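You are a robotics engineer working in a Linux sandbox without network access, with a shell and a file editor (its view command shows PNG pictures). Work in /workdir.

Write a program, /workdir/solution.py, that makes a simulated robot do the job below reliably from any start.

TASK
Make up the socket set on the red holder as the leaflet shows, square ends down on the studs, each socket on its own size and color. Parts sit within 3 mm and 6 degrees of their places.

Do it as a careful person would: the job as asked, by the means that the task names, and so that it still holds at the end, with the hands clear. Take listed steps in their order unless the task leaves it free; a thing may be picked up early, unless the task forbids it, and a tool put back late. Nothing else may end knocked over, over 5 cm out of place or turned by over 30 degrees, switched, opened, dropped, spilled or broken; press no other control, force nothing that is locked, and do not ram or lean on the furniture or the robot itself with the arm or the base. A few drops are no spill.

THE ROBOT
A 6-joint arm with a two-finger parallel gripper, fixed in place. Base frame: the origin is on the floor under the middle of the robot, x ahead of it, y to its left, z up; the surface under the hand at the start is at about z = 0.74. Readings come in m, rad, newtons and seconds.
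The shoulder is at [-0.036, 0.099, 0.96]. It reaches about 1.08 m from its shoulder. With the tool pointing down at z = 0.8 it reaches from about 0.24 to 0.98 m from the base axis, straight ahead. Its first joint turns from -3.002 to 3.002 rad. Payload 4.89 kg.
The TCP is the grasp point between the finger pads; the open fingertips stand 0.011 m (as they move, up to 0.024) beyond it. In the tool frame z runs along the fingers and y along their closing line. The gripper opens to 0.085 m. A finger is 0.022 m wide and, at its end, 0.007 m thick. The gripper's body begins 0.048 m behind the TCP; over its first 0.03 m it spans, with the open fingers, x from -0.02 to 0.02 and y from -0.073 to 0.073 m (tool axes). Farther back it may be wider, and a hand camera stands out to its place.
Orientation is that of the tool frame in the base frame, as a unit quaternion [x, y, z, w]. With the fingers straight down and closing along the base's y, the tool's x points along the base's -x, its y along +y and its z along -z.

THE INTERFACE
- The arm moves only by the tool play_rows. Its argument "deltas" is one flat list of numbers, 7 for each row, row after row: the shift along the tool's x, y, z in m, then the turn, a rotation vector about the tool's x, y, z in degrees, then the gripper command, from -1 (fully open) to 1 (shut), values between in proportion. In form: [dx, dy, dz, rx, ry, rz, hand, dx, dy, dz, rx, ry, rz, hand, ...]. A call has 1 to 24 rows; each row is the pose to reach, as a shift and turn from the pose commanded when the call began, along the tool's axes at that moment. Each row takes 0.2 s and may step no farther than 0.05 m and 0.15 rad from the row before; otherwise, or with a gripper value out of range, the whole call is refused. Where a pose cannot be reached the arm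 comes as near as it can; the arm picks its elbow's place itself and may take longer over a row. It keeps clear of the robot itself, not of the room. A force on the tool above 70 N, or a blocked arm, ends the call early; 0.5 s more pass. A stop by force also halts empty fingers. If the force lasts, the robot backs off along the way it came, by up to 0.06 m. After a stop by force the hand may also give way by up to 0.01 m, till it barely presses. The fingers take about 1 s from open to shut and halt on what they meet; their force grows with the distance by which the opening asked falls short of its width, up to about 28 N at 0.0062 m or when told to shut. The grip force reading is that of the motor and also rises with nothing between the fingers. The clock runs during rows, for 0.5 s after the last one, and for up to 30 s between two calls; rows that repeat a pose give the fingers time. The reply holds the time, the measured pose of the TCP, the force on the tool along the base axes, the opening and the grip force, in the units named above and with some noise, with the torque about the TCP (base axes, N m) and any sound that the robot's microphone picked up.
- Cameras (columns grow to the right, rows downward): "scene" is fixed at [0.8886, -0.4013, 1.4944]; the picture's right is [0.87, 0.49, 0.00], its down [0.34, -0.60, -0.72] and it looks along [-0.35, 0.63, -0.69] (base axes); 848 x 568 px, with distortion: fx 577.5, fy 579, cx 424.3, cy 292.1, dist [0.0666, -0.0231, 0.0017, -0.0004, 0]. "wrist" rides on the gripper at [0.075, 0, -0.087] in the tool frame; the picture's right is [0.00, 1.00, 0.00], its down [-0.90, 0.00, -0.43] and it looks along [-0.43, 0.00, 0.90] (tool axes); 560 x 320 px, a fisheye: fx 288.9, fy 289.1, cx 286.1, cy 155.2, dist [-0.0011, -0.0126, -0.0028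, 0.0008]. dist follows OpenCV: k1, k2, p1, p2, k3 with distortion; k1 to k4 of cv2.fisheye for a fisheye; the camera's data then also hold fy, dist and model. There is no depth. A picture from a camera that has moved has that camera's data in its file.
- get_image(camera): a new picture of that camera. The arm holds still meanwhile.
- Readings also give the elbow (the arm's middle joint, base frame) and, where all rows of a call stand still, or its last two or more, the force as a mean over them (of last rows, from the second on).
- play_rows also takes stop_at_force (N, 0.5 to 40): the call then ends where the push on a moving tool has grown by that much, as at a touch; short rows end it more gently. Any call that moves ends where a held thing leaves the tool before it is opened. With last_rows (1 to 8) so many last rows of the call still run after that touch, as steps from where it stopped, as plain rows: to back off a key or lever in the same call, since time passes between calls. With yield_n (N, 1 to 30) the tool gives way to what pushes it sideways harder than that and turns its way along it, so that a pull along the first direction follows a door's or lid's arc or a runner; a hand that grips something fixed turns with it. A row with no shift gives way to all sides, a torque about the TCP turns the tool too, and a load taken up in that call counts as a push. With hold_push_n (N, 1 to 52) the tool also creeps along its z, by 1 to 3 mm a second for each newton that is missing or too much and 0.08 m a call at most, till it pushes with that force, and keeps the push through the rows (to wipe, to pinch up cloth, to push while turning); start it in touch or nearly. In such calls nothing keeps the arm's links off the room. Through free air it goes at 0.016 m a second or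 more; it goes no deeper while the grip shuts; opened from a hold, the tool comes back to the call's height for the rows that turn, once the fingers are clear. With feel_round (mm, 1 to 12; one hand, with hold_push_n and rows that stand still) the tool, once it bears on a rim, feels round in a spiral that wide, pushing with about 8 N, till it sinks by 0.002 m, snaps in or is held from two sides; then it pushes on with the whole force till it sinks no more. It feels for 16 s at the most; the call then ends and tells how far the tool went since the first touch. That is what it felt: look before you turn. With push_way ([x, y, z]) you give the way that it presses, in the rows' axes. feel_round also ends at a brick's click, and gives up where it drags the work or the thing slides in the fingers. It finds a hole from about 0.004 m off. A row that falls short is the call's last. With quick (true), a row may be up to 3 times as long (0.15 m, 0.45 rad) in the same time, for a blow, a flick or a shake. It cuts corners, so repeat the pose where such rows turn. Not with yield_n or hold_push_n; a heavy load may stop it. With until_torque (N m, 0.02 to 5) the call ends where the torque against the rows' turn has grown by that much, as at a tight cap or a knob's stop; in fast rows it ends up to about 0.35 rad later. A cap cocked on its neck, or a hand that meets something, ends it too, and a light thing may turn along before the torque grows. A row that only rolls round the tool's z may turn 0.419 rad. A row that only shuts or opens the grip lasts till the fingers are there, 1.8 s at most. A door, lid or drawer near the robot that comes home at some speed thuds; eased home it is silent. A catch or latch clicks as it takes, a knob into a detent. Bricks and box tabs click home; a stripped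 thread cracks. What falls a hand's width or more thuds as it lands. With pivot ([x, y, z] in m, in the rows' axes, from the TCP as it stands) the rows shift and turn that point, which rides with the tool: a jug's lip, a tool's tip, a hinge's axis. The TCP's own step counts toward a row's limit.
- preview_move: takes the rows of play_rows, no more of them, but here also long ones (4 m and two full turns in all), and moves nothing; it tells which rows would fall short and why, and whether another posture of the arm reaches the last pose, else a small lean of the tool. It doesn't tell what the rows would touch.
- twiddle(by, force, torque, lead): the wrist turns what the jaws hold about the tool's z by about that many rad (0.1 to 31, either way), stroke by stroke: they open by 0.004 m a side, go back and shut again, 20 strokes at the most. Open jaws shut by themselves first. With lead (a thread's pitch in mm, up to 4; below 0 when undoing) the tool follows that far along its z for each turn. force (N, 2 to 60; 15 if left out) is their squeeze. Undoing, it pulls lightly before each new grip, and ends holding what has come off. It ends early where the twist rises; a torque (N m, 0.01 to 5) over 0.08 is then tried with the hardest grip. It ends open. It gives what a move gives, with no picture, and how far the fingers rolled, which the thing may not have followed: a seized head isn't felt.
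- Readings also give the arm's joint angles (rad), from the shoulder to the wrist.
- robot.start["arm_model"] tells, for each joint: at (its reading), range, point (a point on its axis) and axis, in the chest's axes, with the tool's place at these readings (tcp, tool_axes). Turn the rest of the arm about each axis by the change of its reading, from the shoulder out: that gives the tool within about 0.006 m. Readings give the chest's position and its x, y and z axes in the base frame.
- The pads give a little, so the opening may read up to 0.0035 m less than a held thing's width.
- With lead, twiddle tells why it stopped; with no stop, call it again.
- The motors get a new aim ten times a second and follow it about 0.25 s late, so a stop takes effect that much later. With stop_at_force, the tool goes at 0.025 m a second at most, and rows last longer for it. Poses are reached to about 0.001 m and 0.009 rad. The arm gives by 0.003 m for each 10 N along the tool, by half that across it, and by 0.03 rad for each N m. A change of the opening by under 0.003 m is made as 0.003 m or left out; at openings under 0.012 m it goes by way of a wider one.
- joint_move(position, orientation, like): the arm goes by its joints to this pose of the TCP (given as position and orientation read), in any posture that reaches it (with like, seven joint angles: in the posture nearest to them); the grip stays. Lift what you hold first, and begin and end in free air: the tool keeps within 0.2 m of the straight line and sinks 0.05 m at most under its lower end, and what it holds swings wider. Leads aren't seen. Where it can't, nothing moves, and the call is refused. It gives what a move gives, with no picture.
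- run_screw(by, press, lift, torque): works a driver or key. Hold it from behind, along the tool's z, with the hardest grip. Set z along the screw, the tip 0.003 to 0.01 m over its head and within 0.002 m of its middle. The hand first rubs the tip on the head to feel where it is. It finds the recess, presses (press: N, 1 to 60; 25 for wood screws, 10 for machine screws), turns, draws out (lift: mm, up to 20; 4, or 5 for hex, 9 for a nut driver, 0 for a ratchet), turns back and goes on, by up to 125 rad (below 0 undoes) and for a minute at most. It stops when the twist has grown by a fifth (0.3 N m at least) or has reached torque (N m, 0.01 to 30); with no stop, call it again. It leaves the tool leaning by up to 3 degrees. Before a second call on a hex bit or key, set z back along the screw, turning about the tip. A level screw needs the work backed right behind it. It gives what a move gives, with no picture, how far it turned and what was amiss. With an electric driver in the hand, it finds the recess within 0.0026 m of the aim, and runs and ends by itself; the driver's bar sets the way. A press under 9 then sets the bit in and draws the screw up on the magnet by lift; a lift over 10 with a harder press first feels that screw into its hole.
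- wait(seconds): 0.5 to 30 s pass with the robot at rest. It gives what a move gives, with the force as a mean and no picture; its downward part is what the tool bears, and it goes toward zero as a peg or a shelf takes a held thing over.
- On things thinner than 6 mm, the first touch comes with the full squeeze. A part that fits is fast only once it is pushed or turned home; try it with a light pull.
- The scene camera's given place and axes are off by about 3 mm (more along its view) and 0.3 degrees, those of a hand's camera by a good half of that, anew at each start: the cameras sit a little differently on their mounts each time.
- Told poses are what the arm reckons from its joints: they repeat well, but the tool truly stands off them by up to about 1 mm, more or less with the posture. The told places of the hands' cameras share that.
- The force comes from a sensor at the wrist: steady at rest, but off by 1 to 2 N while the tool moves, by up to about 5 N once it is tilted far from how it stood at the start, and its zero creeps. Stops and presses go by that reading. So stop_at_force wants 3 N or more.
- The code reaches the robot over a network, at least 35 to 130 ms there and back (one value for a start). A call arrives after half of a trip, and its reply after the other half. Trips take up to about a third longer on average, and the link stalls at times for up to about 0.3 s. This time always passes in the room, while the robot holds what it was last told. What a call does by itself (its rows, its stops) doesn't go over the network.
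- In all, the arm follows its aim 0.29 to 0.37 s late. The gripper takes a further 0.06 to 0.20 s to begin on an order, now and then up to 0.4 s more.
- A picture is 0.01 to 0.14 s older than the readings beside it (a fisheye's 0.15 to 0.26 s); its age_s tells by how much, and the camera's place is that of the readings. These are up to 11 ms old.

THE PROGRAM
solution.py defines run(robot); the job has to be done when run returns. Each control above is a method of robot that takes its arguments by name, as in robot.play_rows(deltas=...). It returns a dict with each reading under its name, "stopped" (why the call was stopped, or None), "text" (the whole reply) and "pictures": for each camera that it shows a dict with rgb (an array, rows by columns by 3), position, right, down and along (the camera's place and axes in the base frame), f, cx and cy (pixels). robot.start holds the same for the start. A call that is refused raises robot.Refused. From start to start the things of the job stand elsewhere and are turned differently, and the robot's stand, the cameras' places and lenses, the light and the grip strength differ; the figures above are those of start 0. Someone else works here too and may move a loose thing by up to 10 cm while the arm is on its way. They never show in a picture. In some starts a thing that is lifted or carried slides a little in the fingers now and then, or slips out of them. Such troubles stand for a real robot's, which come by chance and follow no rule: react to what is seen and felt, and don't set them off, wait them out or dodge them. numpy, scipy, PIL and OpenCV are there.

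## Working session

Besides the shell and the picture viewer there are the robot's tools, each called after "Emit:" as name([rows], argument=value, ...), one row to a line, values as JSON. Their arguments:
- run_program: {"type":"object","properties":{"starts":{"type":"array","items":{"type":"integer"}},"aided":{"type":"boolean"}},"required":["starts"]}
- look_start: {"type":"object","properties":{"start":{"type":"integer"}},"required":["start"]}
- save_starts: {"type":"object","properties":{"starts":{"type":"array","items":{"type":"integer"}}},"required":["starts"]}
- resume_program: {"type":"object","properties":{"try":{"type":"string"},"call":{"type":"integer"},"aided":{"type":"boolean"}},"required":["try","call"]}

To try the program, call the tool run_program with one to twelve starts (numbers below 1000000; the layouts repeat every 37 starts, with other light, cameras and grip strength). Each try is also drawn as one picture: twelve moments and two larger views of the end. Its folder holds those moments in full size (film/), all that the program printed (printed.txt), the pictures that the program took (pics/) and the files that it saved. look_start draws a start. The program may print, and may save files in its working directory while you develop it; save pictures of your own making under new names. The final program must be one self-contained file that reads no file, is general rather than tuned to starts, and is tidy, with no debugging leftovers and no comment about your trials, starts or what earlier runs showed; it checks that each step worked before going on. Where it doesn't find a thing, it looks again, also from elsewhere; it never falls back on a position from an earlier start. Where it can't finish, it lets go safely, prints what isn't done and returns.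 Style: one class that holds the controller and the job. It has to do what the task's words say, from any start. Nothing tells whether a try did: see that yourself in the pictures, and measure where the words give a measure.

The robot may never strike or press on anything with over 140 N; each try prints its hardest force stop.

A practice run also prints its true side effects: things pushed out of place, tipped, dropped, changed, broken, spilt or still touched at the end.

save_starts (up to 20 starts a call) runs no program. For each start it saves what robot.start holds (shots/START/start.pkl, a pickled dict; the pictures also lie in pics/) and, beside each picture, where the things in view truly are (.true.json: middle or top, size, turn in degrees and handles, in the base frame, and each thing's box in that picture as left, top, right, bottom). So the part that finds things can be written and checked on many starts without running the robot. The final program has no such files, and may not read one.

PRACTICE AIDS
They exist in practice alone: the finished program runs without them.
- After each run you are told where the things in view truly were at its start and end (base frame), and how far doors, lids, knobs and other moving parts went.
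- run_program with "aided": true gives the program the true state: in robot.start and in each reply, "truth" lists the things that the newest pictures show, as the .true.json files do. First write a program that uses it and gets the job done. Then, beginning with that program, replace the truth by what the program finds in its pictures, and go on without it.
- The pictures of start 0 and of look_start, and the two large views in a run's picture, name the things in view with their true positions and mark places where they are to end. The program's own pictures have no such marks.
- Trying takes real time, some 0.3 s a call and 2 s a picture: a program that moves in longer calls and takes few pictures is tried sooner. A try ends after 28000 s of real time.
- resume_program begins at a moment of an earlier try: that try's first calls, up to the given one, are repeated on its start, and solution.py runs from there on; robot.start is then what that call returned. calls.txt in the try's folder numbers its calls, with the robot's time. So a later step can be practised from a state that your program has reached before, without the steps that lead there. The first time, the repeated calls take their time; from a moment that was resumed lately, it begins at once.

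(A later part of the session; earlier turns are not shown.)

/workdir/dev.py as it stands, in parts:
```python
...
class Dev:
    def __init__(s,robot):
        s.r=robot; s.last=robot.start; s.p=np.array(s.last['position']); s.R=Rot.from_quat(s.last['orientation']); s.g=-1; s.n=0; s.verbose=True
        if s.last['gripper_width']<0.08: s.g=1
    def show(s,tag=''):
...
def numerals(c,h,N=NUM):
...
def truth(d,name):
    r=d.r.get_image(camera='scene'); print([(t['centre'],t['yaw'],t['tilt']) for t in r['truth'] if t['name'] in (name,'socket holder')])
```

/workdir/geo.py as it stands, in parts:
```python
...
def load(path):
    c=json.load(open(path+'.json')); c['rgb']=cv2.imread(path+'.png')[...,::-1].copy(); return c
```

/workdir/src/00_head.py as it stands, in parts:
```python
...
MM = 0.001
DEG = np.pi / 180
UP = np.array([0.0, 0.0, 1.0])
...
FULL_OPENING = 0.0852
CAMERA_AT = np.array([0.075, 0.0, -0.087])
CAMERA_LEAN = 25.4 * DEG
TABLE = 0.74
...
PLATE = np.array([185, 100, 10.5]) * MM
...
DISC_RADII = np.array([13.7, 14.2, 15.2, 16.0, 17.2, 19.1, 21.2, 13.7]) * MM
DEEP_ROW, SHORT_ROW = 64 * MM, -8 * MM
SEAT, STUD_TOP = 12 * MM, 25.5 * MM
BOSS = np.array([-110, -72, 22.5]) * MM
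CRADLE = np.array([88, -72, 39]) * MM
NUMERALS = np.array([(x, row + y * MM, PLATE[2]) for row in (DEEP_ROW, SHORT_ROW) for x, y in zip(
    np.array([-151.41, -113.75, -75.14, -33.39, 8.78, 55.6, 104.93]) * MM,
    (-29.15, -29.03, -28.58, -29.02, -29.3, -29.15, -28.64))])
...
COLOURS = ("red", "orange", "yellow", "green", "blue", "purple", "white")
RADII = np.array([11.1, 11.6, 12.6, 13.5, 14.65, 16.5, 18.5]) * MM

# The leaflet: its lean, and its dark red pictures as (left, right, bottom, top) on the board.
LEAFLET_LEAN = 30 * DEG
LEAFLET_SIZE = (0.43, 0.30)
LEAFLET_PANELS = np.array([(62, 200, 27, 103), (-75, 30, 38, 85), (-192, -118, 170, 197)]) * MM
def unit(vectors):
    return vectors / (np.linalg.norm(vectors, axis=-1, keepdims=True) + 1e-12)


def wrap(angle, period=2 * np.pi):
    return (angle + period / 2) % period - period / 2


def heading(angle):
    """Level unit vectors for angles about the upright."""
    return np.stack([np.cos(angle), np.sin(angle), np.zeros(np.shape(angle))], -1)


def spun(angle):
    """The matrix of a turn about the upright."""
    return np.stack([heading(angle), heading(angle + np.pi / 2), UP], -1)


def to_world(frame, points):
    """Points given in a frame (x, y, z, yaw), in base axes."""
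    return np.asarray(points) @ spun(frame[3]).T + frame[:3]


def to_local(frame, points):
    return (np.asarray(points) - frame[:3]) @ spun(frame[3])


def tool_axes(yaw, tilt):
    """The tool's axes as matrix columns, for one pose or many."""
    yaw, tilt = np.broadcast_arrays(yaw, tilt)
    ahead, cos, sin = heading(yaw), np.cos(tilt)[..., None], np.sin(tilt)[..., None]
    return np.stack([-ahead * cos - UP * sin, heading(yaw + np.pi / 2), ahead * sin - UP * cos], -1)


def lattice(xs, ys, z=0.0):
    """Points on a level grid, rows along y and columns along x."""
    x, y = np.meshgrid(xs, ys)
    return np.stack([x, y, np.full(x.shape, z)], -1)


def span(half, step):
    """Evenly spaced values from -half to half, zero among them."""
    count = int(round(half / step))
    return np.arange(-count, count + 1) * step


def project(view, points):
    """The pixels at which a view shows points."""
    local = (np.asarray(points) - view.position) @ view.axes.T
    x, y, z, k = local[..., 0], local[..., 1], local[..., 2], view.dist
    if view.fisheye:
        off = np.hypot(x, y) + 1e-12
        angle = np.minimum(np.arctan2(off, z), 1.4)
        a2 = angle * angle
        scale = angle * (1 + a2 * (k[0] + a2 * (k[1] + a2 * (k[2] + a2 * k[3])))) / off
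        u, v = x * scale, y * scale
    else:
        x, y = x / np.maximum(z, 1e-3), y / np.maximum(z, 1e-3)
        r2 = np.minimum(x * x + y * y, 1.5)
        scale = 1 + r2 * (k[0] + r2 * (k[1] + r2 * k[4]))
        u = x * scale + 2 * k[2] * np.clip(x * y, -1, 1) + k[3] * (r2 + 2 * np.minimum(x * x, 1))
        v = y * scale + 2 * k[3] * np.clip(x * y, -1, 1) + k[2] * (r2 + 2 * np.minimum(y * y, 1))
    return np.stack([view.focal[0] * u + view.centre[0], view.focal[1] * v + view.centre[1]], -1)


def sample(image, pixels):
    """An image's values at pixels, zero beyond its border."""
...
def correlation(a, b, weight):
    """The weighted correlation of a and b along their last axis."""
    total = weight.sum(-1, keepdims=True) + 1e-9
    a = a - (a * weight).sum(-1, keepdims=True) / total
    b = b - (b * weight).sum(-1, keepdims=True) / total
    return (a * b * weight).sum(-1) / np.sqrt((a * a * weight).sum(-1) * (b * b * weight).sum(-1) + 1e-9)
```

View /workdir/v/a.png

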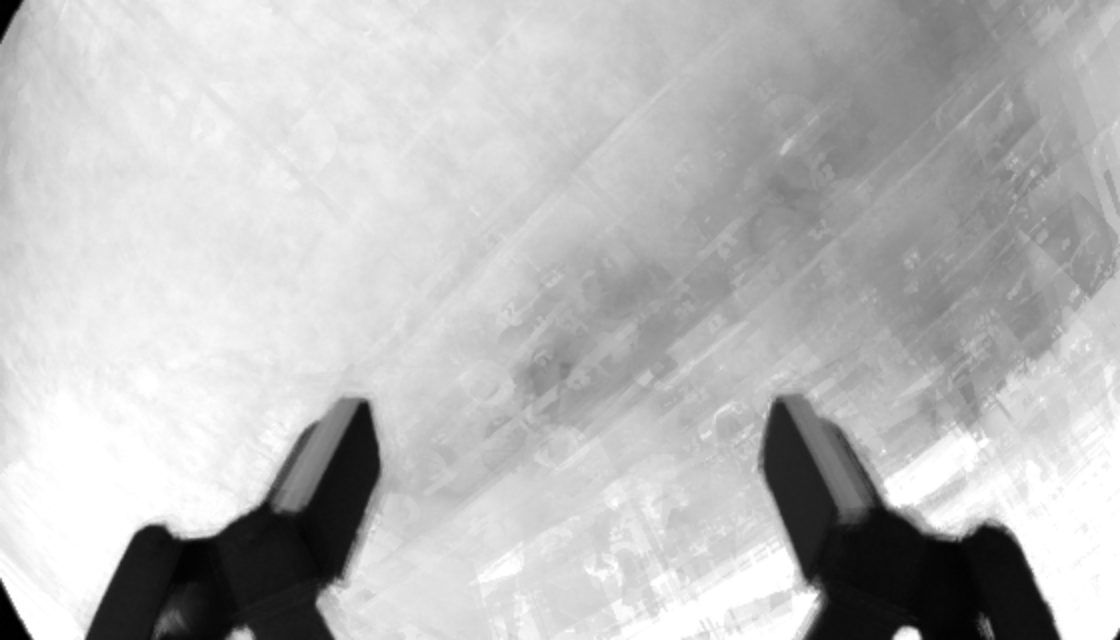

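```bash
cd /workdir/src; cat > 10_body.py <<'E'


def fingertip(opening):
    """How far the fingertips stand beyond the TCP."""
    return np.sqrt(0.0575 ** 2 - (opening / 2 - 0.0057) ** 2) - 0.033


def finger_links(opening):
    """The links of both fingers, each as (half its width, its outline in the tool's y and z)."""
    y, z = opening / 2 / MM, fingertip(opening) / MM
    links = [(11, [(y, z - 37.5), (y, z), (y + 7.5, z), (y + 7.5, z - 37.5)]),
             (11, [(y + 7.5, z - 10), (y + 14, z - 14), (y + 14, z - 37.5)]),
             (13.5, [(y + 14, z - 32), (y + 31.5, z - 46), (y + 31.5, z - 57), (y + 1, z - 46)]),
             (13.5, [(y + 31.5, z - 52), (68, -68), (66, -92), (y + 17, z - 52)]),
             (20, [(y + 12, z - 39), (y + 1, z - 41), (7, -78), (21, -82)])]
    return [(half * MM, np.array(outline) * MM * (side, 1)) for half, outline in links for side in (-1, 1)]


def hand_balls(opening):
    """Points on the fingers and balls round the rest of the hand, as (x, y, z, radius) in tool axes."""
    balls = [(0, 0, -0.108, 0.041), (0, 0, -0.15, 0.046), (0.085, 0, -0.1, 0.026), (0.055, 0, -0.125, 0.02),
             (-0.047, 0, -0.09, 0.024), (-0.047, 0, -0.117, 0.024)]
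    for half, outline in finger_links(opening):
        for start, end in zip(outline[:-1], outline[1:]):
            steps = np.linspace(0, 1, 2 + int(np.linalg.norm(end - start) / 0.009))
            balls += [(x, *(start + (end - start) * s), 0) for s in steps for x in np.linspace(-half, half, 4)]
    return np.array(balls)


def new_part(name, kind, size, profile, hold, seat):
    """A part: its round sections (bottom, top, radius), where it is held and where it belongs.

    hold is (the height of the grip's middle, how far the fingertips pass it, the width there).
    """
    profile = np.array(profile) * MM
    return Record(name=name, kind=kind, size=size, profile=profile, radius=profile[:, 2].max(),
                  height=profile[:, 1].max(), grip_height=hold[0] * MM, grip_depth=hold[1] * MM,
                  width=hold[2] * MM, seat=np.array(seat), foot=None, axis=UP, yaw=None, seated=False)


def make_parts():
    """The set's parts in the order of the leaflet's steps."""
    parts = []
    for kind, height, hold, row in (("deep", 78, (58, 18), DEEP_ROW), ("short", 38, (27, 11), SHORT_ROW)):
        for size, radius in enumerate(RADII / MM):
            parts.append(new_part(f"{COLOURS[size]} {kind} socket", kind, size, [(0, height, radius)],
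                                  (*hold, 2 * radius), (STUD_X[size], row, SEAT)))
    parts.append(new_part("adapter", "adapter", None, [(0, 25, 11.5), (25, 38, 6)],
                          (16, 8, 23), (STUD_X[7], SHORT_ROW, SEAT)))
    parts.append(new_part("extension", "extension", None, [(0, 24, 11.5), (24, 76, 7.5)],
                          (50, 13, 15), (STUD_X[7], DEEP_ROW, SEAT)))
    parts.append(new_part("ratchet", "ratchet", None, [(0, 17, 7), (17, 36, 20)],
                          (27, 9, 13.6), (*BOSS[:2], BOSS[2] - 15 * MM)))
    return parts


def rods(part):
    """A part's solid as cylinders (middle, axis, half length, radius) in base axes."""
    solid = [(part.foot + part.axis * (low + high) / 2, part.axis, (high - low) / 2, radius)
             for low, high, radius in part.profile]
    if part.kind == "ratchet":
        along = heading(part.yaw)
        solid += [(part.foot + UP * part.grip_height + along * (near + far) / 2, along, (far - near) / 2, radius)
                  for near, far, radius in RATCHET_HANDLE]
    return solid


def rod_distance(points, rod):
    middle, axis, half, radius = rod
    offset = points - middle
    along = offset @ axis
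    across = np.sqrt(np.maximum((offset * offset).sum(-1) - along * along, 0)) - radius
    along = np.abs(along) - half
    return np.hypot(np.maximum(along, 0), np.maximum(across, 0)) + np.minimum(np.maximum(along, across), 0)


def box_distance(points, box):
    middle, axes, half = box
    beyond = np.abs((points - middle) @ axes) - half
    return np.linalg.norm(np.maximum(beyond, 0), axis=-1) + np.minimum(beyond.max(-1), 0)


def leaflet_axes(frame):
    """The board's axes as matrix columns: to the right, up the board and out of its face."""
    right, back = heading(frame[3]), heading(frame[3] + np.pi / 2)
    slant = back * np.sin(LEAFLET_LEAN) + UP * np.cos(LEAFLET_LEAN)
    return np.stack([right, slant, np.cross(right, slant)], -1)


class Trouble(Exception):
    """A step did not work out."""
E
python - <<'E'
s=open('/workdir/src/00_head.py').read()
s=s.replace('''
# The leaflet: its lean''','''
# The ratchet, from its drive square along the handle: (from, to, radius) and its point of balance.
RATCHET_HANDLE = np.array([(15, 42, 9), (42, 124, 6.8), (124, 229, 9.3)]) * MM
RATCHET_BALANCE = 82 * MM

# The leaflet: its lean''')
open('/workdir/src/00_head.py','w').write(s)
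E
cat > 20_motion.py <<'E'


class SocketSet:
    """The controller and the job."""

    def __init__(self, robot):
        self.robot = robot
        self.reply = robot.start
        self.shoulder = np.add(robot.start["chest position"], robot.start["arm_model"]["point"][0])
        self.opening = FULL_OPENING
        self.mount = np.zeros(6)
        self.parts = make_parts()
        self.holder = self.leaflet = self.rest = self.held = None
        self.take_measured_pose()

    # ---- The arm ----

    def measured(self):
        """The tool's position and axes as last read."""
        return np.array(self.reply["position"]), Rotation.from_quat(self.reply["orientation"]).as_matrix()

    def measured_pose(self):
        position, axes = self.measured()
        yaw = np.arctan2(-axes[0, 1], axes[1, 1])
        return np.r_[position, yaw, np.arctan2(axes[:, 2] @ heading(yaw), -axes[2, 2])]

    def take_measured_pose(self):
        self.commanded = self.measured()
        self.pose = self.unwound(self.measured_pose())

    def unwound(self, pose):
        """The same pose with its yaw in the turn that the last joint can reach."""
        bearing = self.posture(pose).bearing
        return np.r_[pose[:3], bearing + wrap(pose[3] - bearing), pose[4]]

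    def posture(self, poses):
        """Whether the arm reaches poses, and the balls (x, y, z, radius) round its wrist and forearm there."""
        axes = tool_axes(poses[..., 3], poses[..., 4])
        wrist = poses[..., :3] - 0.242 * axes[..., 2]
        offset = wrist - self.shoulder
        level = np.hypot(offset[..., 0], offset[..., 1])
        bearing = np.arctan2(offset[..., 1], offset[..., 0]) - np.arcsin(0.134 / np.maximum(level, 0.134))
        side = heading(bearing + np.pi / 2)
        link = np.cross(side, axes[..., 2])
        bent, link = np.linalg.norm(link, axis=-1), unit(link)
        roll = np.arctan2((np.cross(link, axes[..., 0]) * axes[..., 2]).sum(-1), (link * axes[..., 0]).sum(-1))
        middle = wrist + 0.1 * link
        first = middle - 0.127 * side
        out = first - self.shoulder - 0.007 * side
        stretch = np.linalg.norm(out, axis=-1)
        cos = np.clip((stretch ** 2 + 0.392 ** 2 - 0.425 ** 2) / (2 * 0.392 * stretch), -1, 1)[..., None]
        forearm = np.cross(unit(out), side) * np.sqrt(1 - cos ** 2) - unit(out) * cos
        centres = [wrist + axes[..., 2] * 0.045, wrist, wrist - axes[..., 2] * 0.03, wrist + link * 0.05, middle,
                   middle + link * 0.03, middle - side * 0.06, first - side * 0.03]
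        centres = np.stack(centres + [first + forearm * length for length in (0, 0.06, 0.12, 0.18)], -2)
        reached = (stretch < 0.809) & (stretch > 0.24) & (level > 0.24) & (bent > 0.45) & (np.abs(roll) < 2.93)
        return Record(reached=reached, bearing=bearing, stretch=stretch,
                      balls=np.concatenate([centres, np.full(centres.shape[:-1] + (1,), 0.05)], -1))

    def play(self, poses, pressing=False, **options):
        """Plays poses as rows. Afterwards the commanded pose is brought back in line with the readings."""
        position, axes = self.commanded
        deltas = []
        for pose in poses:
            turn = Rotation.from_matrix(axes.T @ tool_axes(pose[3], pose[4])).as_rotvec(degrees=True)
            deltas += [*(pose[:3] - position) @ axes, *turn, 1 - 2 * self.opening / FULL_OPENING]
        self.reply = self.robot.play_rows(deltas=[float(value) for value in deltas], **options)
        self.pose = np.array(poses[-1])
        self.commanded = self.pose[:3], tool_axes(self.pose[3], self.pose[4])
        position, axes = self.measured()
        shift = np.linalg.norm(position - self.commanded[0])
        turn = Rotation.from_matrix(axes.T @ self.commanded[1]).magnitude()
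        if self.reply["stopped"] or not pressing and (shift > 0.9 * MM or turn > 0.6 * DEG):
            self.take_measured_pose()
        return self.reply["stopped"]

    def glide(self, *goals, speed=0.22):
        """Moves through free air along straight lines, easing into and out of each."""
        calls, start = [[]], self.pose
        for goal in goals:
            change = goal - start
            length = max(np.linalg.norm(change[:3]) / (0.2 * speed), np.hypot(*change[3:]) / 0.13)
            if length > 0.002:
                count = int(length) + 3
                pace = np.minimum(np.minimum(np.arange(1, count + 1), np.arange(count, 0, -1)), 3) / 3
                pace = pace if pace.sum() >= length else np.ones(count)
                rows = [start + change * share for share in np.cumsum(pace) / pace.sum()]
                if len(calls[-1]) + len(rows) > 22 and calls[-1]:
                    calls.append([])
                calls[-1] += rows
            start = goal
        calls[-1] += [goals[-1]] * 2
        for rows in calls:
            for first in range(0, len(rows), 24):
                if self.play(rows[first:first + 24]):
                    raise Trouble(f"a move was stopped: {self.reply['stopped']}")
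        if np.linalg.norm(self.measured()[0] - goals[-1][:3]) > 0.01:
            raise Trouble("the arm fell short of a pose")

    def creep(self, goal, force=None):
        """Moves slowly where the hand or its load may touch something. Tells whether it got through."""
        change = goal - self.pose
        count = int(min(max(np.linalg.norm(change[:3]) / 0.004, np.hypot(*change[3:]) / (2 * DEG)), 20)) + 1
        rows = [self.pose + change * share for share in np.arange(1, count + 1) / count] + [goal] * 3
        return not self.play(rows, pressing=True, **({"stop_at_force": force} if force else {}))

    def set_fingers(self, opening):
        self.opening = opening
        self.play([self.pose] * 2, pressing=True)

    # ---- Keeping clear ----

    def solids(self, without=()):
        """What stands on the table, as cylinders and boxes."""
        cylinders = [rod for part in self.parts if part.foot is not None
                     and not any(part is other for other in without) for rod in rods(part)]
        boxes = []
        if self.leaflet is not None:
            axes, (width, slant) = leaflet_axes(self.leaflet), LEAFLET_SIZE
            boxes.append((self.leaflet[:3] + axes @ (0, slant / 2, -0.015), axes,
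                          np.array([width / 2 + 0.006, slant / 2 + 0.008, 0.02])))
            boxes.append((to_world(self.leaflet, (0, 0.13, 0.04)), spun(self.leaflet[3]), (0.17, 0.07, 0.04)))
        if self.rest is not None:
            boxes.append((to_world(self.rest, (0.127, 0, 0.005)), spun(self.rest[3]), (0.079, 0.018, 0.005)))
            boxes += [(to_world(self.rest, (x, 0, 0.013)), spun(self.rest[3]), (0.008, 0.018, 0.013))
                      for x in (0.057, 0.199)]
        if self.holder is not None:
            axes = spun(self.holder[3])
            boxes.append((to_world(self.holder, (0, 0, 0)), axes, PLATE))
            boxes.append((to_world(self.holder, (*CRADLE[:2], 0)), axes, (0.008, 0.016, CRADLE[2])))
            cylinders.append((to_world(self.holder, (*BOSS[:2], 0)), UP, BOSS[2], 0.015))
            cylinders += [(to_world(self.holder, (x, y, 0)), UP, STUD_TOP, 0.008)
                          for x in STUD_X for y in (DEEP_ROW, SHORT_ROW)]
        return cylinders, boxes

    def gaps(self, points, without=(), within=0.06):
        """The distance from points to the nearest solid on the table, counted up to a limit."""
        flat = points.reshape(-1, 3)
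        gap = np.full(len(flat), float(within))
        cylinders, boxes = self.solids(without)
        for solid, distance, top, size in (
                [(rod, rod_distance, abs(rod[1][2]) * rod[2] + np.hypot(*rod[1][:2]) * rod[3], np.hypot(*rod[2:]))
                 for rod in cylinders]
                + [(box, box_distance, np.abs(box[1][2]) @ box[2], np.linalg.norm(box[2])) for box in boxes]):
            near = np.flatnonzero((flat[:, 2] < solid[0][2] + top + within)
                                  & (np.abs(flat[:, 0] - solid[0][0]) < size + within)
                                  & (np.abs(flat[:, 1] - solid[0][1]) < size + within))
            gap[near] = np.minimum(gap[near], distance(flat[near], solid))
        return gap.reshape(points.shape[:-1])

    def clearance(self, poses, opening=None, without=(), load=None):
        """The room that hand, wrist and load have at each pose; -1 where the arm does not reach."""
        poses = np.asarray(poses, float)
        arm = self.posture(poses)
        room = np.full(poses.shape[:-1], -1.0)
        near = poses[arm.reached]
        hand = hand_balls(self.opening if opening is None else opening)
        hand = hand if load is None else np.vstack([hand, load])
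        points = near[:, None, :3] + hand[:, :3] @ tool_axes(near[:, 3], near[:, 4]).transpose(0, 2, 1)
        wrist = arm.balls[arm.reached]
        room[arm.reached] = np.minimum.reduce([
            (self.gaps(points[:, :6], without, 0.09) - hand[:6, 3]).min(-1, initial=1) - 0.004,
            (self.gaps(points[:, 6:], without, 0.04) - hand[6:, 3]).min(-1, initial=1),
            (self.gaps(wrist[..., :3], without, 0.1) - wrist[..., 3]).min(-1, initial=1) - 0.008,
            (points[..., 2] - hand[:, 3]).min(-1, initial=1) - TABLE + 0.002,
            (wrist[..., 2] - wrist[..., 3]).min(-1, initial=1) - TABLE - 0.008])
        return room

    def line_clearance(self, start, goal, **more):
        change = goal - start
        count = int(max(np.linalg.norm(change[:3]) / 0.015, np.abs(change[3:]).max() / (8 * DEG))) + 2
        return self.clearance(start + change * np.linspace(0, 1, count)[:, None], **more)

    def load_balls(self):
        """Balls round the held part, in tool axes."""
        hold = self.held
        upright = tool_axes(0.0, hold.tilt)
        model = Record(**{**vars(hold.part), "foot": upright @ hold.foot, "axis": UP, "yaw": hold.spin})
        return np.array([(*(middle + axis * along) @ upright, radius) for middle, axis, half, radius in rods(model)
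                         for along in np.linspace(-1, 1, 2 + int(half / 0.006)) * max(half - radius / 2, 0)])

    def travel(self, goal):
        """Goes to a pose above the things on the table by the lowest way that is clear."""
        goal, start = self.unwound(np.asarray(goal, float)), self.pose
        more = {"load": self.load_balls()} if self.held else {}
        ends = self.clearance([start, goal], **more)
        need = min(0.012, ends.min() - 0.001) if ends.min() > 0.002 else 0.012
        if self.line_clearance(start, goal, **more).min() >= need:
            return self.glide(goal)
        ways = []
        for rise in (0, 0.03, 0.06, 0.1, 0.15, 0.2, 0.26):
            for pull in (0, 0.05, 0.1, 0.17, 0.25):
                height = max(start[2], goal[2]) + rise
                for lift_first in (True, False)[:1 + bool(pull)]:
                    ways.append((rise + pull / 2 + 0.01 * lift_first, height, pull, lift_first))
        for _, height, pull, lift_first in sorted(ways):
            way = []
            for pose in (start, goal):
                inward = unit(np.r_[self.shoulder[:2] - pose[:2], 0, 0, 0])
                above = np.r_[pose[:2], height, pose[3:]]
                way.append([above] * (lift_first and bool(pull)) + [above + inward * pull])
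            way = [start] + way[0] + way[1][::-1] + [goal]
            room = [self.line_clearance(a, b, **more) for a, b in zip(way[:-1], way[1:])]
            if ends[0] < need:
                room[0] = room[0][np.argmax(room[0] >= need):] if room[0].max() >= need else room[0]
            if min(line.min() for line in room) >= need:
                return self.glide(*way[1:])
        raise Trouble("there is no clear way for the arm")
E
cat > 30_views.py <<'E'

    # ---- Pictures ----

    def look(self, camera="wrist"):
        self.reply = self.robot.get_image(camera=camera)
        return self.view_of(self.reply["pictures"][camera], camera == "wrist")

    def view_of(self, picture, on_hand):
        """A picture with its camera and a mask of what neither the robot nor the lens's rim hides."""
        rgb = np.asarray(picture["rgb"], np.float32)
        view = Record(rgb=rgb, grey=rgb.mean(-1), fisheye=picture.get("model") == "fisheye", on_hand=on_hand,
                      focal=(picture["f"], picture.get("fy", picture["f"])), centre=(picture["cx"], picture["cy"]),
                      dist=picture.get("dist", np.zeros(5)), told=(np.array(picture["position"], float), np.array(
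                          [picture["right"], picture["down"], picture["along"]], float)))
        self.place_camera(view, self.mount if on_hand else np.zeros(6))
        view.tool = position, axes = self.measured()
        free = np.zeros(view.grey.shape, np.uint8)
        free[2:-2, 2:-2] = 1
        if on_hand:
            rows, columns = np.indices(free.shape)
            free[np.hypot(columns - view.centre[0], rows - view.centre[1]) > 1.04 * view.focal[0]] = 0
            for half, outline in finger_links(self.reply["gripper_width"]):
                corners = position + np.array([(x, *yz) for x in (-half, half) for yz in outline]) @ axes.T
                hull = cv2.convexHull(np.round(project(view, corners)).astype(np.int32))
                cv2.fillConvexPoly(free, hull, 0)
                cv2.polylines(free, [hull], True, 0, 7)
        else:
            wrist, elbow = self.posture(self.measured_pose()).balls[:, :3], np.array(self.reply["elbow"])
            shares = np.linspace(0, 1, 12)[:, None]
            for point in np.vstack([wrist, position - axes[:, 2] * (0.02 + 0.2 * shares),
                                    elbow + (wrist[8] - elbow) * shares]):
                radius = 0.08 * view.focal[0] / max((point - view.position) @ view.axes[2], 0.1)
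                cv2.circle(free, tuple(int(value) for value in project(view, point)), int(radius), 0, -1)
        view.free = free.astype(np.float32)
        return view

    @staticmethod
    def place_camera(view, mount):
        """Sets a view's camera off its told place by a shift and a turn in its own axes."""
        position, axes = view.told
        view.position = position + mount[:3] @ axes
        view.axes = Rotation.from_rotvec(mount[3:]).as_matrix().T @ axes

    @staticmethod
    def viewpoints(target, yaw, tilt, distance):
        """Tool poses from which the hand camera looks straight at a point."""
        yaw, tilt, distance = (value.ravel() for value in np.broadcast_arrays(yaw, tilt, distance))
        sight = tool_axes(yaw, tilt + CAMERA_LEAN)[..., 2]
        position = target - sight * distance[:, None] - tool_axes(yaw, tilt) @ CAMERA_AT
        return np.column_stack([position, yaw, tilt])

    def look_at(self, target, yaw, distance, tilt=12 * DEG, part=None, unlike=(), floor=0.1):
        """Takes a picture of a point from a clear place as near as may be to the one asked for."""
        turn, lean, farther = np.meshgrid(span(180, 10)[1:] * DEG, np.array([-12, 0, 12, 24]) * DEG,
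                                          (0, 0.02, 0.045, 0.08, 0.13))
        poses = self.viewpoints(target, yaw + turn, tilt + lean, distance + farther)
        cost = (np.abs(turn) / (40 * DEG) + np.abs(lean) / (15 * DEG) + farther / 0.03).ravel()
        for other in unlike:
            cost += np.maximum(80 * DEG - np.abs(wrap(poses[:, 3] - other)), 0) / (8 * DEG)
        cameras = poses[:, :3] + tool_axes(poses[:, 3], poses[:, 4]) @ CAMERA_AT
        sight = target + (cameras - target)[:, None] * np.linspace(0.12, 1, 25)[:, None]
        cost += 6 * np.clip(1 - self.gaps(sight, [part], 0.02).min(-1) / 0.015, 0, 2)
        usable = np.flatnonzero(self.posture(poses).reached & (poses[:, 2] > TABLE + floor))
        for index in usable[np.argsort(cost[usable])][:120]:
            if self.clearance(poses[index:index + 1])[0] > 0.015:
                self.travel(poses[index])
                return self.look()
        raise Trouble("there is no place to look from")
E
cat > 40_holder.py <<'E'

    # ---- The holder and the leaflet ----

    @staticmethod
    def redness(view):
        rgb = cv2.GaussianBlur(view.rgb, (0, 0), 0.8)
        return np.clip(((rgb[..., 0] - rgb[..., 1:].max(-1)) / (rgb.sum(-1) + 25) - 0.1) / 0.15, 0, 1)

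    @staticmethod
    def holder_pattern(points, blur):
        """How red the holder and its surroundings are at points in its axes."""
        inside = (PLATE[:2] - np.abs(points[..., :2])).min(-1)
        marks = [(x, y, radius) for x, radius in zip(STUD_X, [0.008, 0.008, *DISC_RADII[2:]])
                 for y in (DEEP_ROW, SHORT_ROW)]
        marks += [(*BOSS[:2], 0.015), (*CRADLE[:2], 0.012)] + [(x, y, 0.004) for x, y, _ in NUMERALS]
        for x, y, radius in marks:
            inside = np.minimum(inside, np.hypot(points[..., 0] - x, points[..., 1] - y) - radius)
        return np.clip(0.5 + inside / blur, 0, 1).astype(np.float32)

    def match_holder(self, views, centre, reach, yaws, step):
        """The holder's best fitting frame within reach of a point, and how well it fits (up to 1)."""
        ground = lattice(span(reach + 0.24, step), span(reach + 0.24, step), TABLE + PLATE[2]) + (*centre[:2], 0)
        red = seen = 0
        for view in views:
            pixels = project(view, ground)
            weight = sample(view.free, pixels)
            red, seen = red + sample(self.redness(view), pixels) * weight, seen + weight
        red, seen = red / np.maximum(seen, 1), np.minimum(seen, 1)
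        patch, best = lattice(span(0.24, step), span(0.24, step)), (-1, None)
        for yaw in yaws:
            local = patch @ spun(yaw)
            window = (np.abs(local[..., :2]) < PLATE[:2] + 0.025).all(-1).astype(np.float32)
            pattern = self.holder_pattern(local, 2 * step) * window
            n, r, rr, p, pp, rp = (cv2.matchTemplate(image, kernel, cv2.TM_CCORR) for image, kernel in (
                (seen, window), (red, window), (red * red, window), (seen, pattern), (seen, pattern ** 2),
                (red, pattern)))
            n = np.maximum(n, 0.4 * window.sum())
            score = (rp - r * p / n) / np.sqrt(np.maximum((rr - r * r / n) * (pp - p * p / n), 0) + 0.002 * n * n)
            score *= np.minimum(n / (0.7 * window.sum()), 1)
            row, column = np.unravel_index(score.argmax(), score.shape)
            if score.max() > best[0]:
                best = score.max(), np.r_[ground[row + len(patch) // 2, column + len(patch) // 2, :2], TABLE, yaw]
        return best[1], best[0]

    def search_holder(self, views, centre, reach):
        """Finds the holder, turned any way, to a few millimetres. Gives None where it is not in view."""
        frame, _ = self.match_holder(views, centre, reach, np.arange(0, 360, 6) * DEG, 0.005)
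        yaws = frame[3] + np.r_[span(5, 1), 180 + span(5, 1)] * DEG
        frame, score = self.match_holder(views, frame, 0.03, yaws, 0.002)
        return frame if score > 0.55 else None

    def find_numerals(self, view, frame):
        """The holder's white numerals that a view shows clear on red: their indices and pixels."""
        patch = lattice(span(0.0115, 0.00025), np.arange(-28, 27) * 0.00025)
        indices, pixels = [], []
        for index, numeral in enumerate(NUMERALS):
            middle = numeral
            if sample(view.free, project(view, to_world(frame, middle + patch[::6, ::6]))).min() < 1:
                continue
            for _ in range(4):
                rgb = sample(view.rgb, project(view, to_world(frame, middle + patch)))
                low, high = np.percentile(rgb[..., 1], (30, 95))
                ink = np.clip((rgb[..., 1] - low) / (high - low + 1e-6) - 0.2, 0, 1) + 1e-9
                middle = middle + np.tensordot(ink, patch, 2) / ink.sum()
            border = np.concatenate([rgb[0], rgb[-1], rgb[:, 0], rgb[:, -1]])
            red = (border[:, 0] > 1.6 * border[:, 1] + 4).mean()
            if red > 0.96 and high > 2 * low + 10 and np.linalg.norm(middle - numeral) < 0.006:
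                indices.append(index)
                pixels.append(project(view, to_world(frame, middle)))
        return indices, np.reshape(pixels, (-1, 2))

    def fit_holder(self, views):
        """Brings the holder's frame up to date from its numerals. Tells whether enough of them agreed."""
        frame = self.holder
        for _ in range(2):
            found = [(view, *self.find_numerals(view, frame)) for view in views]
            if sum(len(indices) for _, indices, _ in found) < 2:
                return False

            def misses(change):
                moved = frame + (change[0], change[1], 0, change[2])
                return np.concatenate([(project(view, to_world(moved, NUMERALS[indices])) - pixels).ravel()
                                       for view, indices, pixels in found])

            change = least_squares(lambda x: np.r_[misses(x) / 0.3, x / (0.004, 0.004, 0.02)], np.zeros(3),
                                   loss="soft_l1", x_scale=0.001).x
            errors = np.linalg.norm(misses(change).reshape(-1, 2), axis=1)
            frame = frame + (change[0], change[1], 0, change[2])
        agreeing = (errors < 0.8).sum()
        if agreeing < max(0.6 * len(errors), 2 if np.linalg.norm(frame - self.holder) < 0.004 else 3):
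            return False
        self.set_holder(frame)
        return True

    def set_holder(self, frame):
        self.holder = frame
        for part in self.parts:
            if part.seated:
                part.foot = to_world(frame, part.seat)

    def calibrate(self, views):
        """Finds how the hand camera sits on its mount, from the numerals seen from several sides."""
        found = [(view, *self.find_numerals(view, self.holder)) for view in views]
        if sum(len(indices) >= 3 for _, indices, _ in found) < 3:
            return False

        def misses(values):
            errors = []
            for view, indices, pixels in found:
                self.place_camera(view, values[4:])
                errors.append((project(view, to_world(self.holder + values[:4], NUMERALS[indices])) - pixels).ravel())
            return np.r_[np.concatenate(errors) / 0.25, values[2] / 0.0005, values[4:7] / 0.002, values[7:] / 0.004]

        values = least_squares(misses, np.zeros(10), loss="soft_l1", x_scale=0.001).x
        errors = misses(values)
        self.holder, self.mount = self.holder + values[:4], values[4:]
        return np.median(np.abs(errors)) < 2

    def bench(self):
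        """A frame at the holder with x along the bench and y away from the robot."""
        away = (self.holder[:2] - self.shoulder[:2]) @ heading(self.holder[3] + np.pi / 2)[:2] > 0
        return np.r_[self.holder[:2], TABLE, self.holder[3] + (0 if away else np.pi)]

    def find_leaflet(self, views):
        """Finds the leaflet by its dark red pictures on a white board. Tells whether it did."""
        board = lattice(span(0.2, 0.01), np.arange(0.01, 0.29, 0.01)).reshape(-1, 3)
        inside = np.max([np.min([board[:, 0] - left, right - board[:, 0], board[:, 1] - low, high - board[:, 1]], 0)
                         for left, right, low, high in LEAFLET_PANELS], 0)
        pattern = np.clip(0.5 + inside / 0.012, 0, 1)
        layers = [cv2.GaussianBlur(np.dstack([self.redness(view), view.grey / np.percentile(view.grey, 97),
                                              view.free]), (0, 0), 2) for view in views]

        def scores(frames):
            points = frames[:, None, :3] + board @ np.array([leaflet_axes(frame).T for frame in frames])
            total = weights = 0
            for view, layer in zip(views, layers):
                red, light, free = np.moveaxis(sample(layer, project(view, points)), -1, 0)
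                fit = correlation(red, pattern, free) - correlation(light, pattern, free)
                total, weights = total + fit / 2 * free.mean(-1), weights + free.mean(-1)
            return total / np.maximum(weights, 0.8)

        best = to_world(self.bench(), (0, 0.24, 0)).tolist() + [self.bench()[3]]
        for along, across, step, turn in ((0.33, 0.15, 0.015, 18), (0.02, 0.02, 0.004, 6), (0.004, 0.004, 0.002, 1.5)):
            places = to_world(best, lattice(span(along, step), span(across, step)).reshape(-1, 3))
            frames = [np.column_stack([places, np.full(len(places), best[3] + yaw)])
                      for yaw in span(turn, turn / 3) * DEG]
            fits = np.concatenate([scores(group) for group in frames])
            best = np.vstack(frames)[fits.argmax()]
        if fits.max() > 0.55:
            self.leaflet = best
        return fits.max() > 0.55
E
cat > /workdir/build.py <<'E'
import glob
src=''.join(open(f).read() for f in sorted(glob.glob('/workdir/src/*.py')))
open('/workdir/core.py','w').write(src)
E
cd /workdir; python build.py; cat > t_holder.py <<'E'
import pickle,json,time,sys
from core import *
ims=[]
for s in range(26):
    st=pickle.load(open(f'shots/{s}/start.pkl','rb'))
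    j=SocketSet(Record(start=st))
    h=[x for x in json.load(open(f'shots/{s}/pics/000_scene.true.json')) if x['name']=='socket holder'][0]
    v=j.view_of(st['pictures']['scene'],False); w=j.view_of(st['pictures']['wrist'],True)
    t=time.time(); f=j.search_holder([v],(0.5,0.2),0.6); t1=time.time()-t
    _,sc=j.match_holder([v],f,0.01,[f[3]],0.002); _,sc2=j.match_holder([v],f,0.03,f[3]+np.pi+span(3,1)*DEG,0.002)
    j.holder=f; t=time.time(); ok=j.find_leaflet([v]); t2=time.time()-t
    L=j.leaflet
    print(s,np.round((f[:2]-h['centre'][:2])*1e3),round(wrap(f[3]/DEG-h['yaw'],360)),round(float(sc),2),round(float(sc2),2),round(t1,1),ok,None if L is None else (np.round(to_local(j.bench(),L[:3])*1e3),round(wrap(L[3]/DEG,360),1)),round(t2,1))
    im=v.rgb.astype(np.uint8).copy(); im[v.free==0]//=2
    if ok:
        P=L[:3]+np.array([(-.215,0,0),(.215,0,0),(.215,.3,0),(-.215,.3,0)])@leaflet_axes(L).T
        cv2.polylines(im,[project(v,P).round().astype(np.int32)],True,(0,255,0),2)
    ims.append(cv2.resize(im,None,fx=.4,fy=.4,interpolation=cv2.INTER_AREA))
cv2.imwrite('v/a.png',np.vstack([np.hstack(ims[i:i+5]) for i in range(0,25,5)])[...,::-1])
im=w.rgb.astype(np.uint8).copy(); im[w.free==0,1]+=60; cv2.imwrite('v/b.png',im[...,::-1])
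E
python t_holder.py
```

```text
Traceback (most recent call last):
  File "/workdir/t_holder.py", line 7, in <module>
    h=[x for x in json.load(open(f'shots/{s}/pics/000_scene.true.json')) if x['name']=='socket holder'][0]
                                                                            ~^^^^^^^^
TypeError: string indices must be integers, not 'str'
```

```bash
cd /workdir; sed -i "s/json.load(open(f'shots\/{s}\/pics\/000_scene.true.json')) if/json.load(open(f'shots\/{s}\/pics\/000_scene.true.json'))['things'] if/" t_holder.py; python t_holder.py
```

```text
0 [-1. -9.] 0 0.9 0.56 1.9 True (array([-13., 186.,   0.]), np.float64(-46.5)) 1.8
1 [ 0. -3.] 0 0.85 0.56 1.7 True (array([-62., 195.,   0.]), np.float64(-46.5)) 1.7
2 [-2.  0.] 0 0.87 0.56 1.9 True (array([-15., 195.,   0.]), np.float64(-44.5)) 1.8
3 [-1. -4.] -1 0.9 0.57 1.9 True (array([-111.,  196.,    0.]), np.float64(-48.5)) 1.8
4 [ 5. -3.] 0 0.9 0.56 1.9 True (array([-70., 244.,   0.]), np.float64(-41.5)) 1.6
5 [-6. -2.] -1 0.89 0.55 2.0 True (array([ 56., 204.,   0.]), np.float64(-43.5)) 1.6
6 [ 3. -2.] 0 0.89 0.53 2.1 True (array([114., 145.,   0.]), np.float64(-41.0)) 2.1
7 [-7. -6.] 0 0.9 0.59 2.3 True (array([-148.,  197.,    0.]), np.float64(-56.5)) 2.0
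8 [ 2. -9.] 1 0.88 0.55 2.5 True (array([-13., 249.,   0.]), np.float64(-43.0)) 1.5
9 [  0. -16.] 0 0.88 0.58 1.5 True (array([-82., 204.,   0.]), np.float64(-45.5)) 1.6
10 [-2.  3.] 0 0.88 0.56 1.8 True (array([-54., 238.,   0.]), np.float64(-46.5)) 1.5
11 [ 1. 12.] 0 0.88 0.55 1.6 True (array([-88., 242.,   0.]), np.float64(-45.5)) 1.7
12 [ 1. -4.] 0 0.84 0.55 1.9 True (array([ 26., 193.,   0.]), np.float64(-49.0)) 1.8
13 [2. 3.] 0 0.9 0.55 1.7 True (array([ 99., 228.,   0.]), np.float64(-49.5)) 1.6
14 [-3.  2.] -1 0.86 0.54 2.4 True (array([ 96., 211.,   0.]), np.float64(-41.5)) 2.1
15 [3. 5.] 0 0.9 0.56 2.6 True (array([ 53., 221.,   0.]), np.float64(-47.0)) 1.5
16 [-3. -9.] 0 0.89 0.55 2.0 True (array([-92., 195.,   0.]), np.float64(-43.0)) 1.7
17 [-3. 10.] 0 0.85 0.55 2.0 True (array([ 53., 221.,   0.]), np.float64(-44.0)) 1.7
18 [4. 3.] 0 0.9 0.56 1.7 True (array([ 61., 219.,   0.]), np.float64(-50.0)) 1.8
19 [-2. -6.] 0 0.9 0.56 2.1 True (array([-93., 204.,   0.]), np.float64(-49.5)) 1.5
20 [-5. -2.] 0 0.87 0.58 1.5 True (array([ 19., 178.,   0.]), np.float64(-46.5)) 1.4
21 [-4.  4.] 0 0.88 0.54 1.7 True (array([-152.,  184.,    0.]), np.float64(-55.5)) 1.3
22 [10.  1.] 0 0.82 0.52 1.5 True (array([-64., 253.,   0.]), np.float64(-43.5)) 1.3
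23 [-3. -3.] 0 0.84 0.54 1.4 True (array([ 53., 248.,   0.]), np.float64(-45.0)) 1.3
24 [-1. -4.] 0 0.91 0.57 1.5 True (array([ 94., 210.,   0.]), np.float64(-43.5)) 1.2
25 [3. 1.] 0 0.88 0.56 1.3 True (array([ 49., 212.,   0.]), np.float64(-51.0)) 1.2
```

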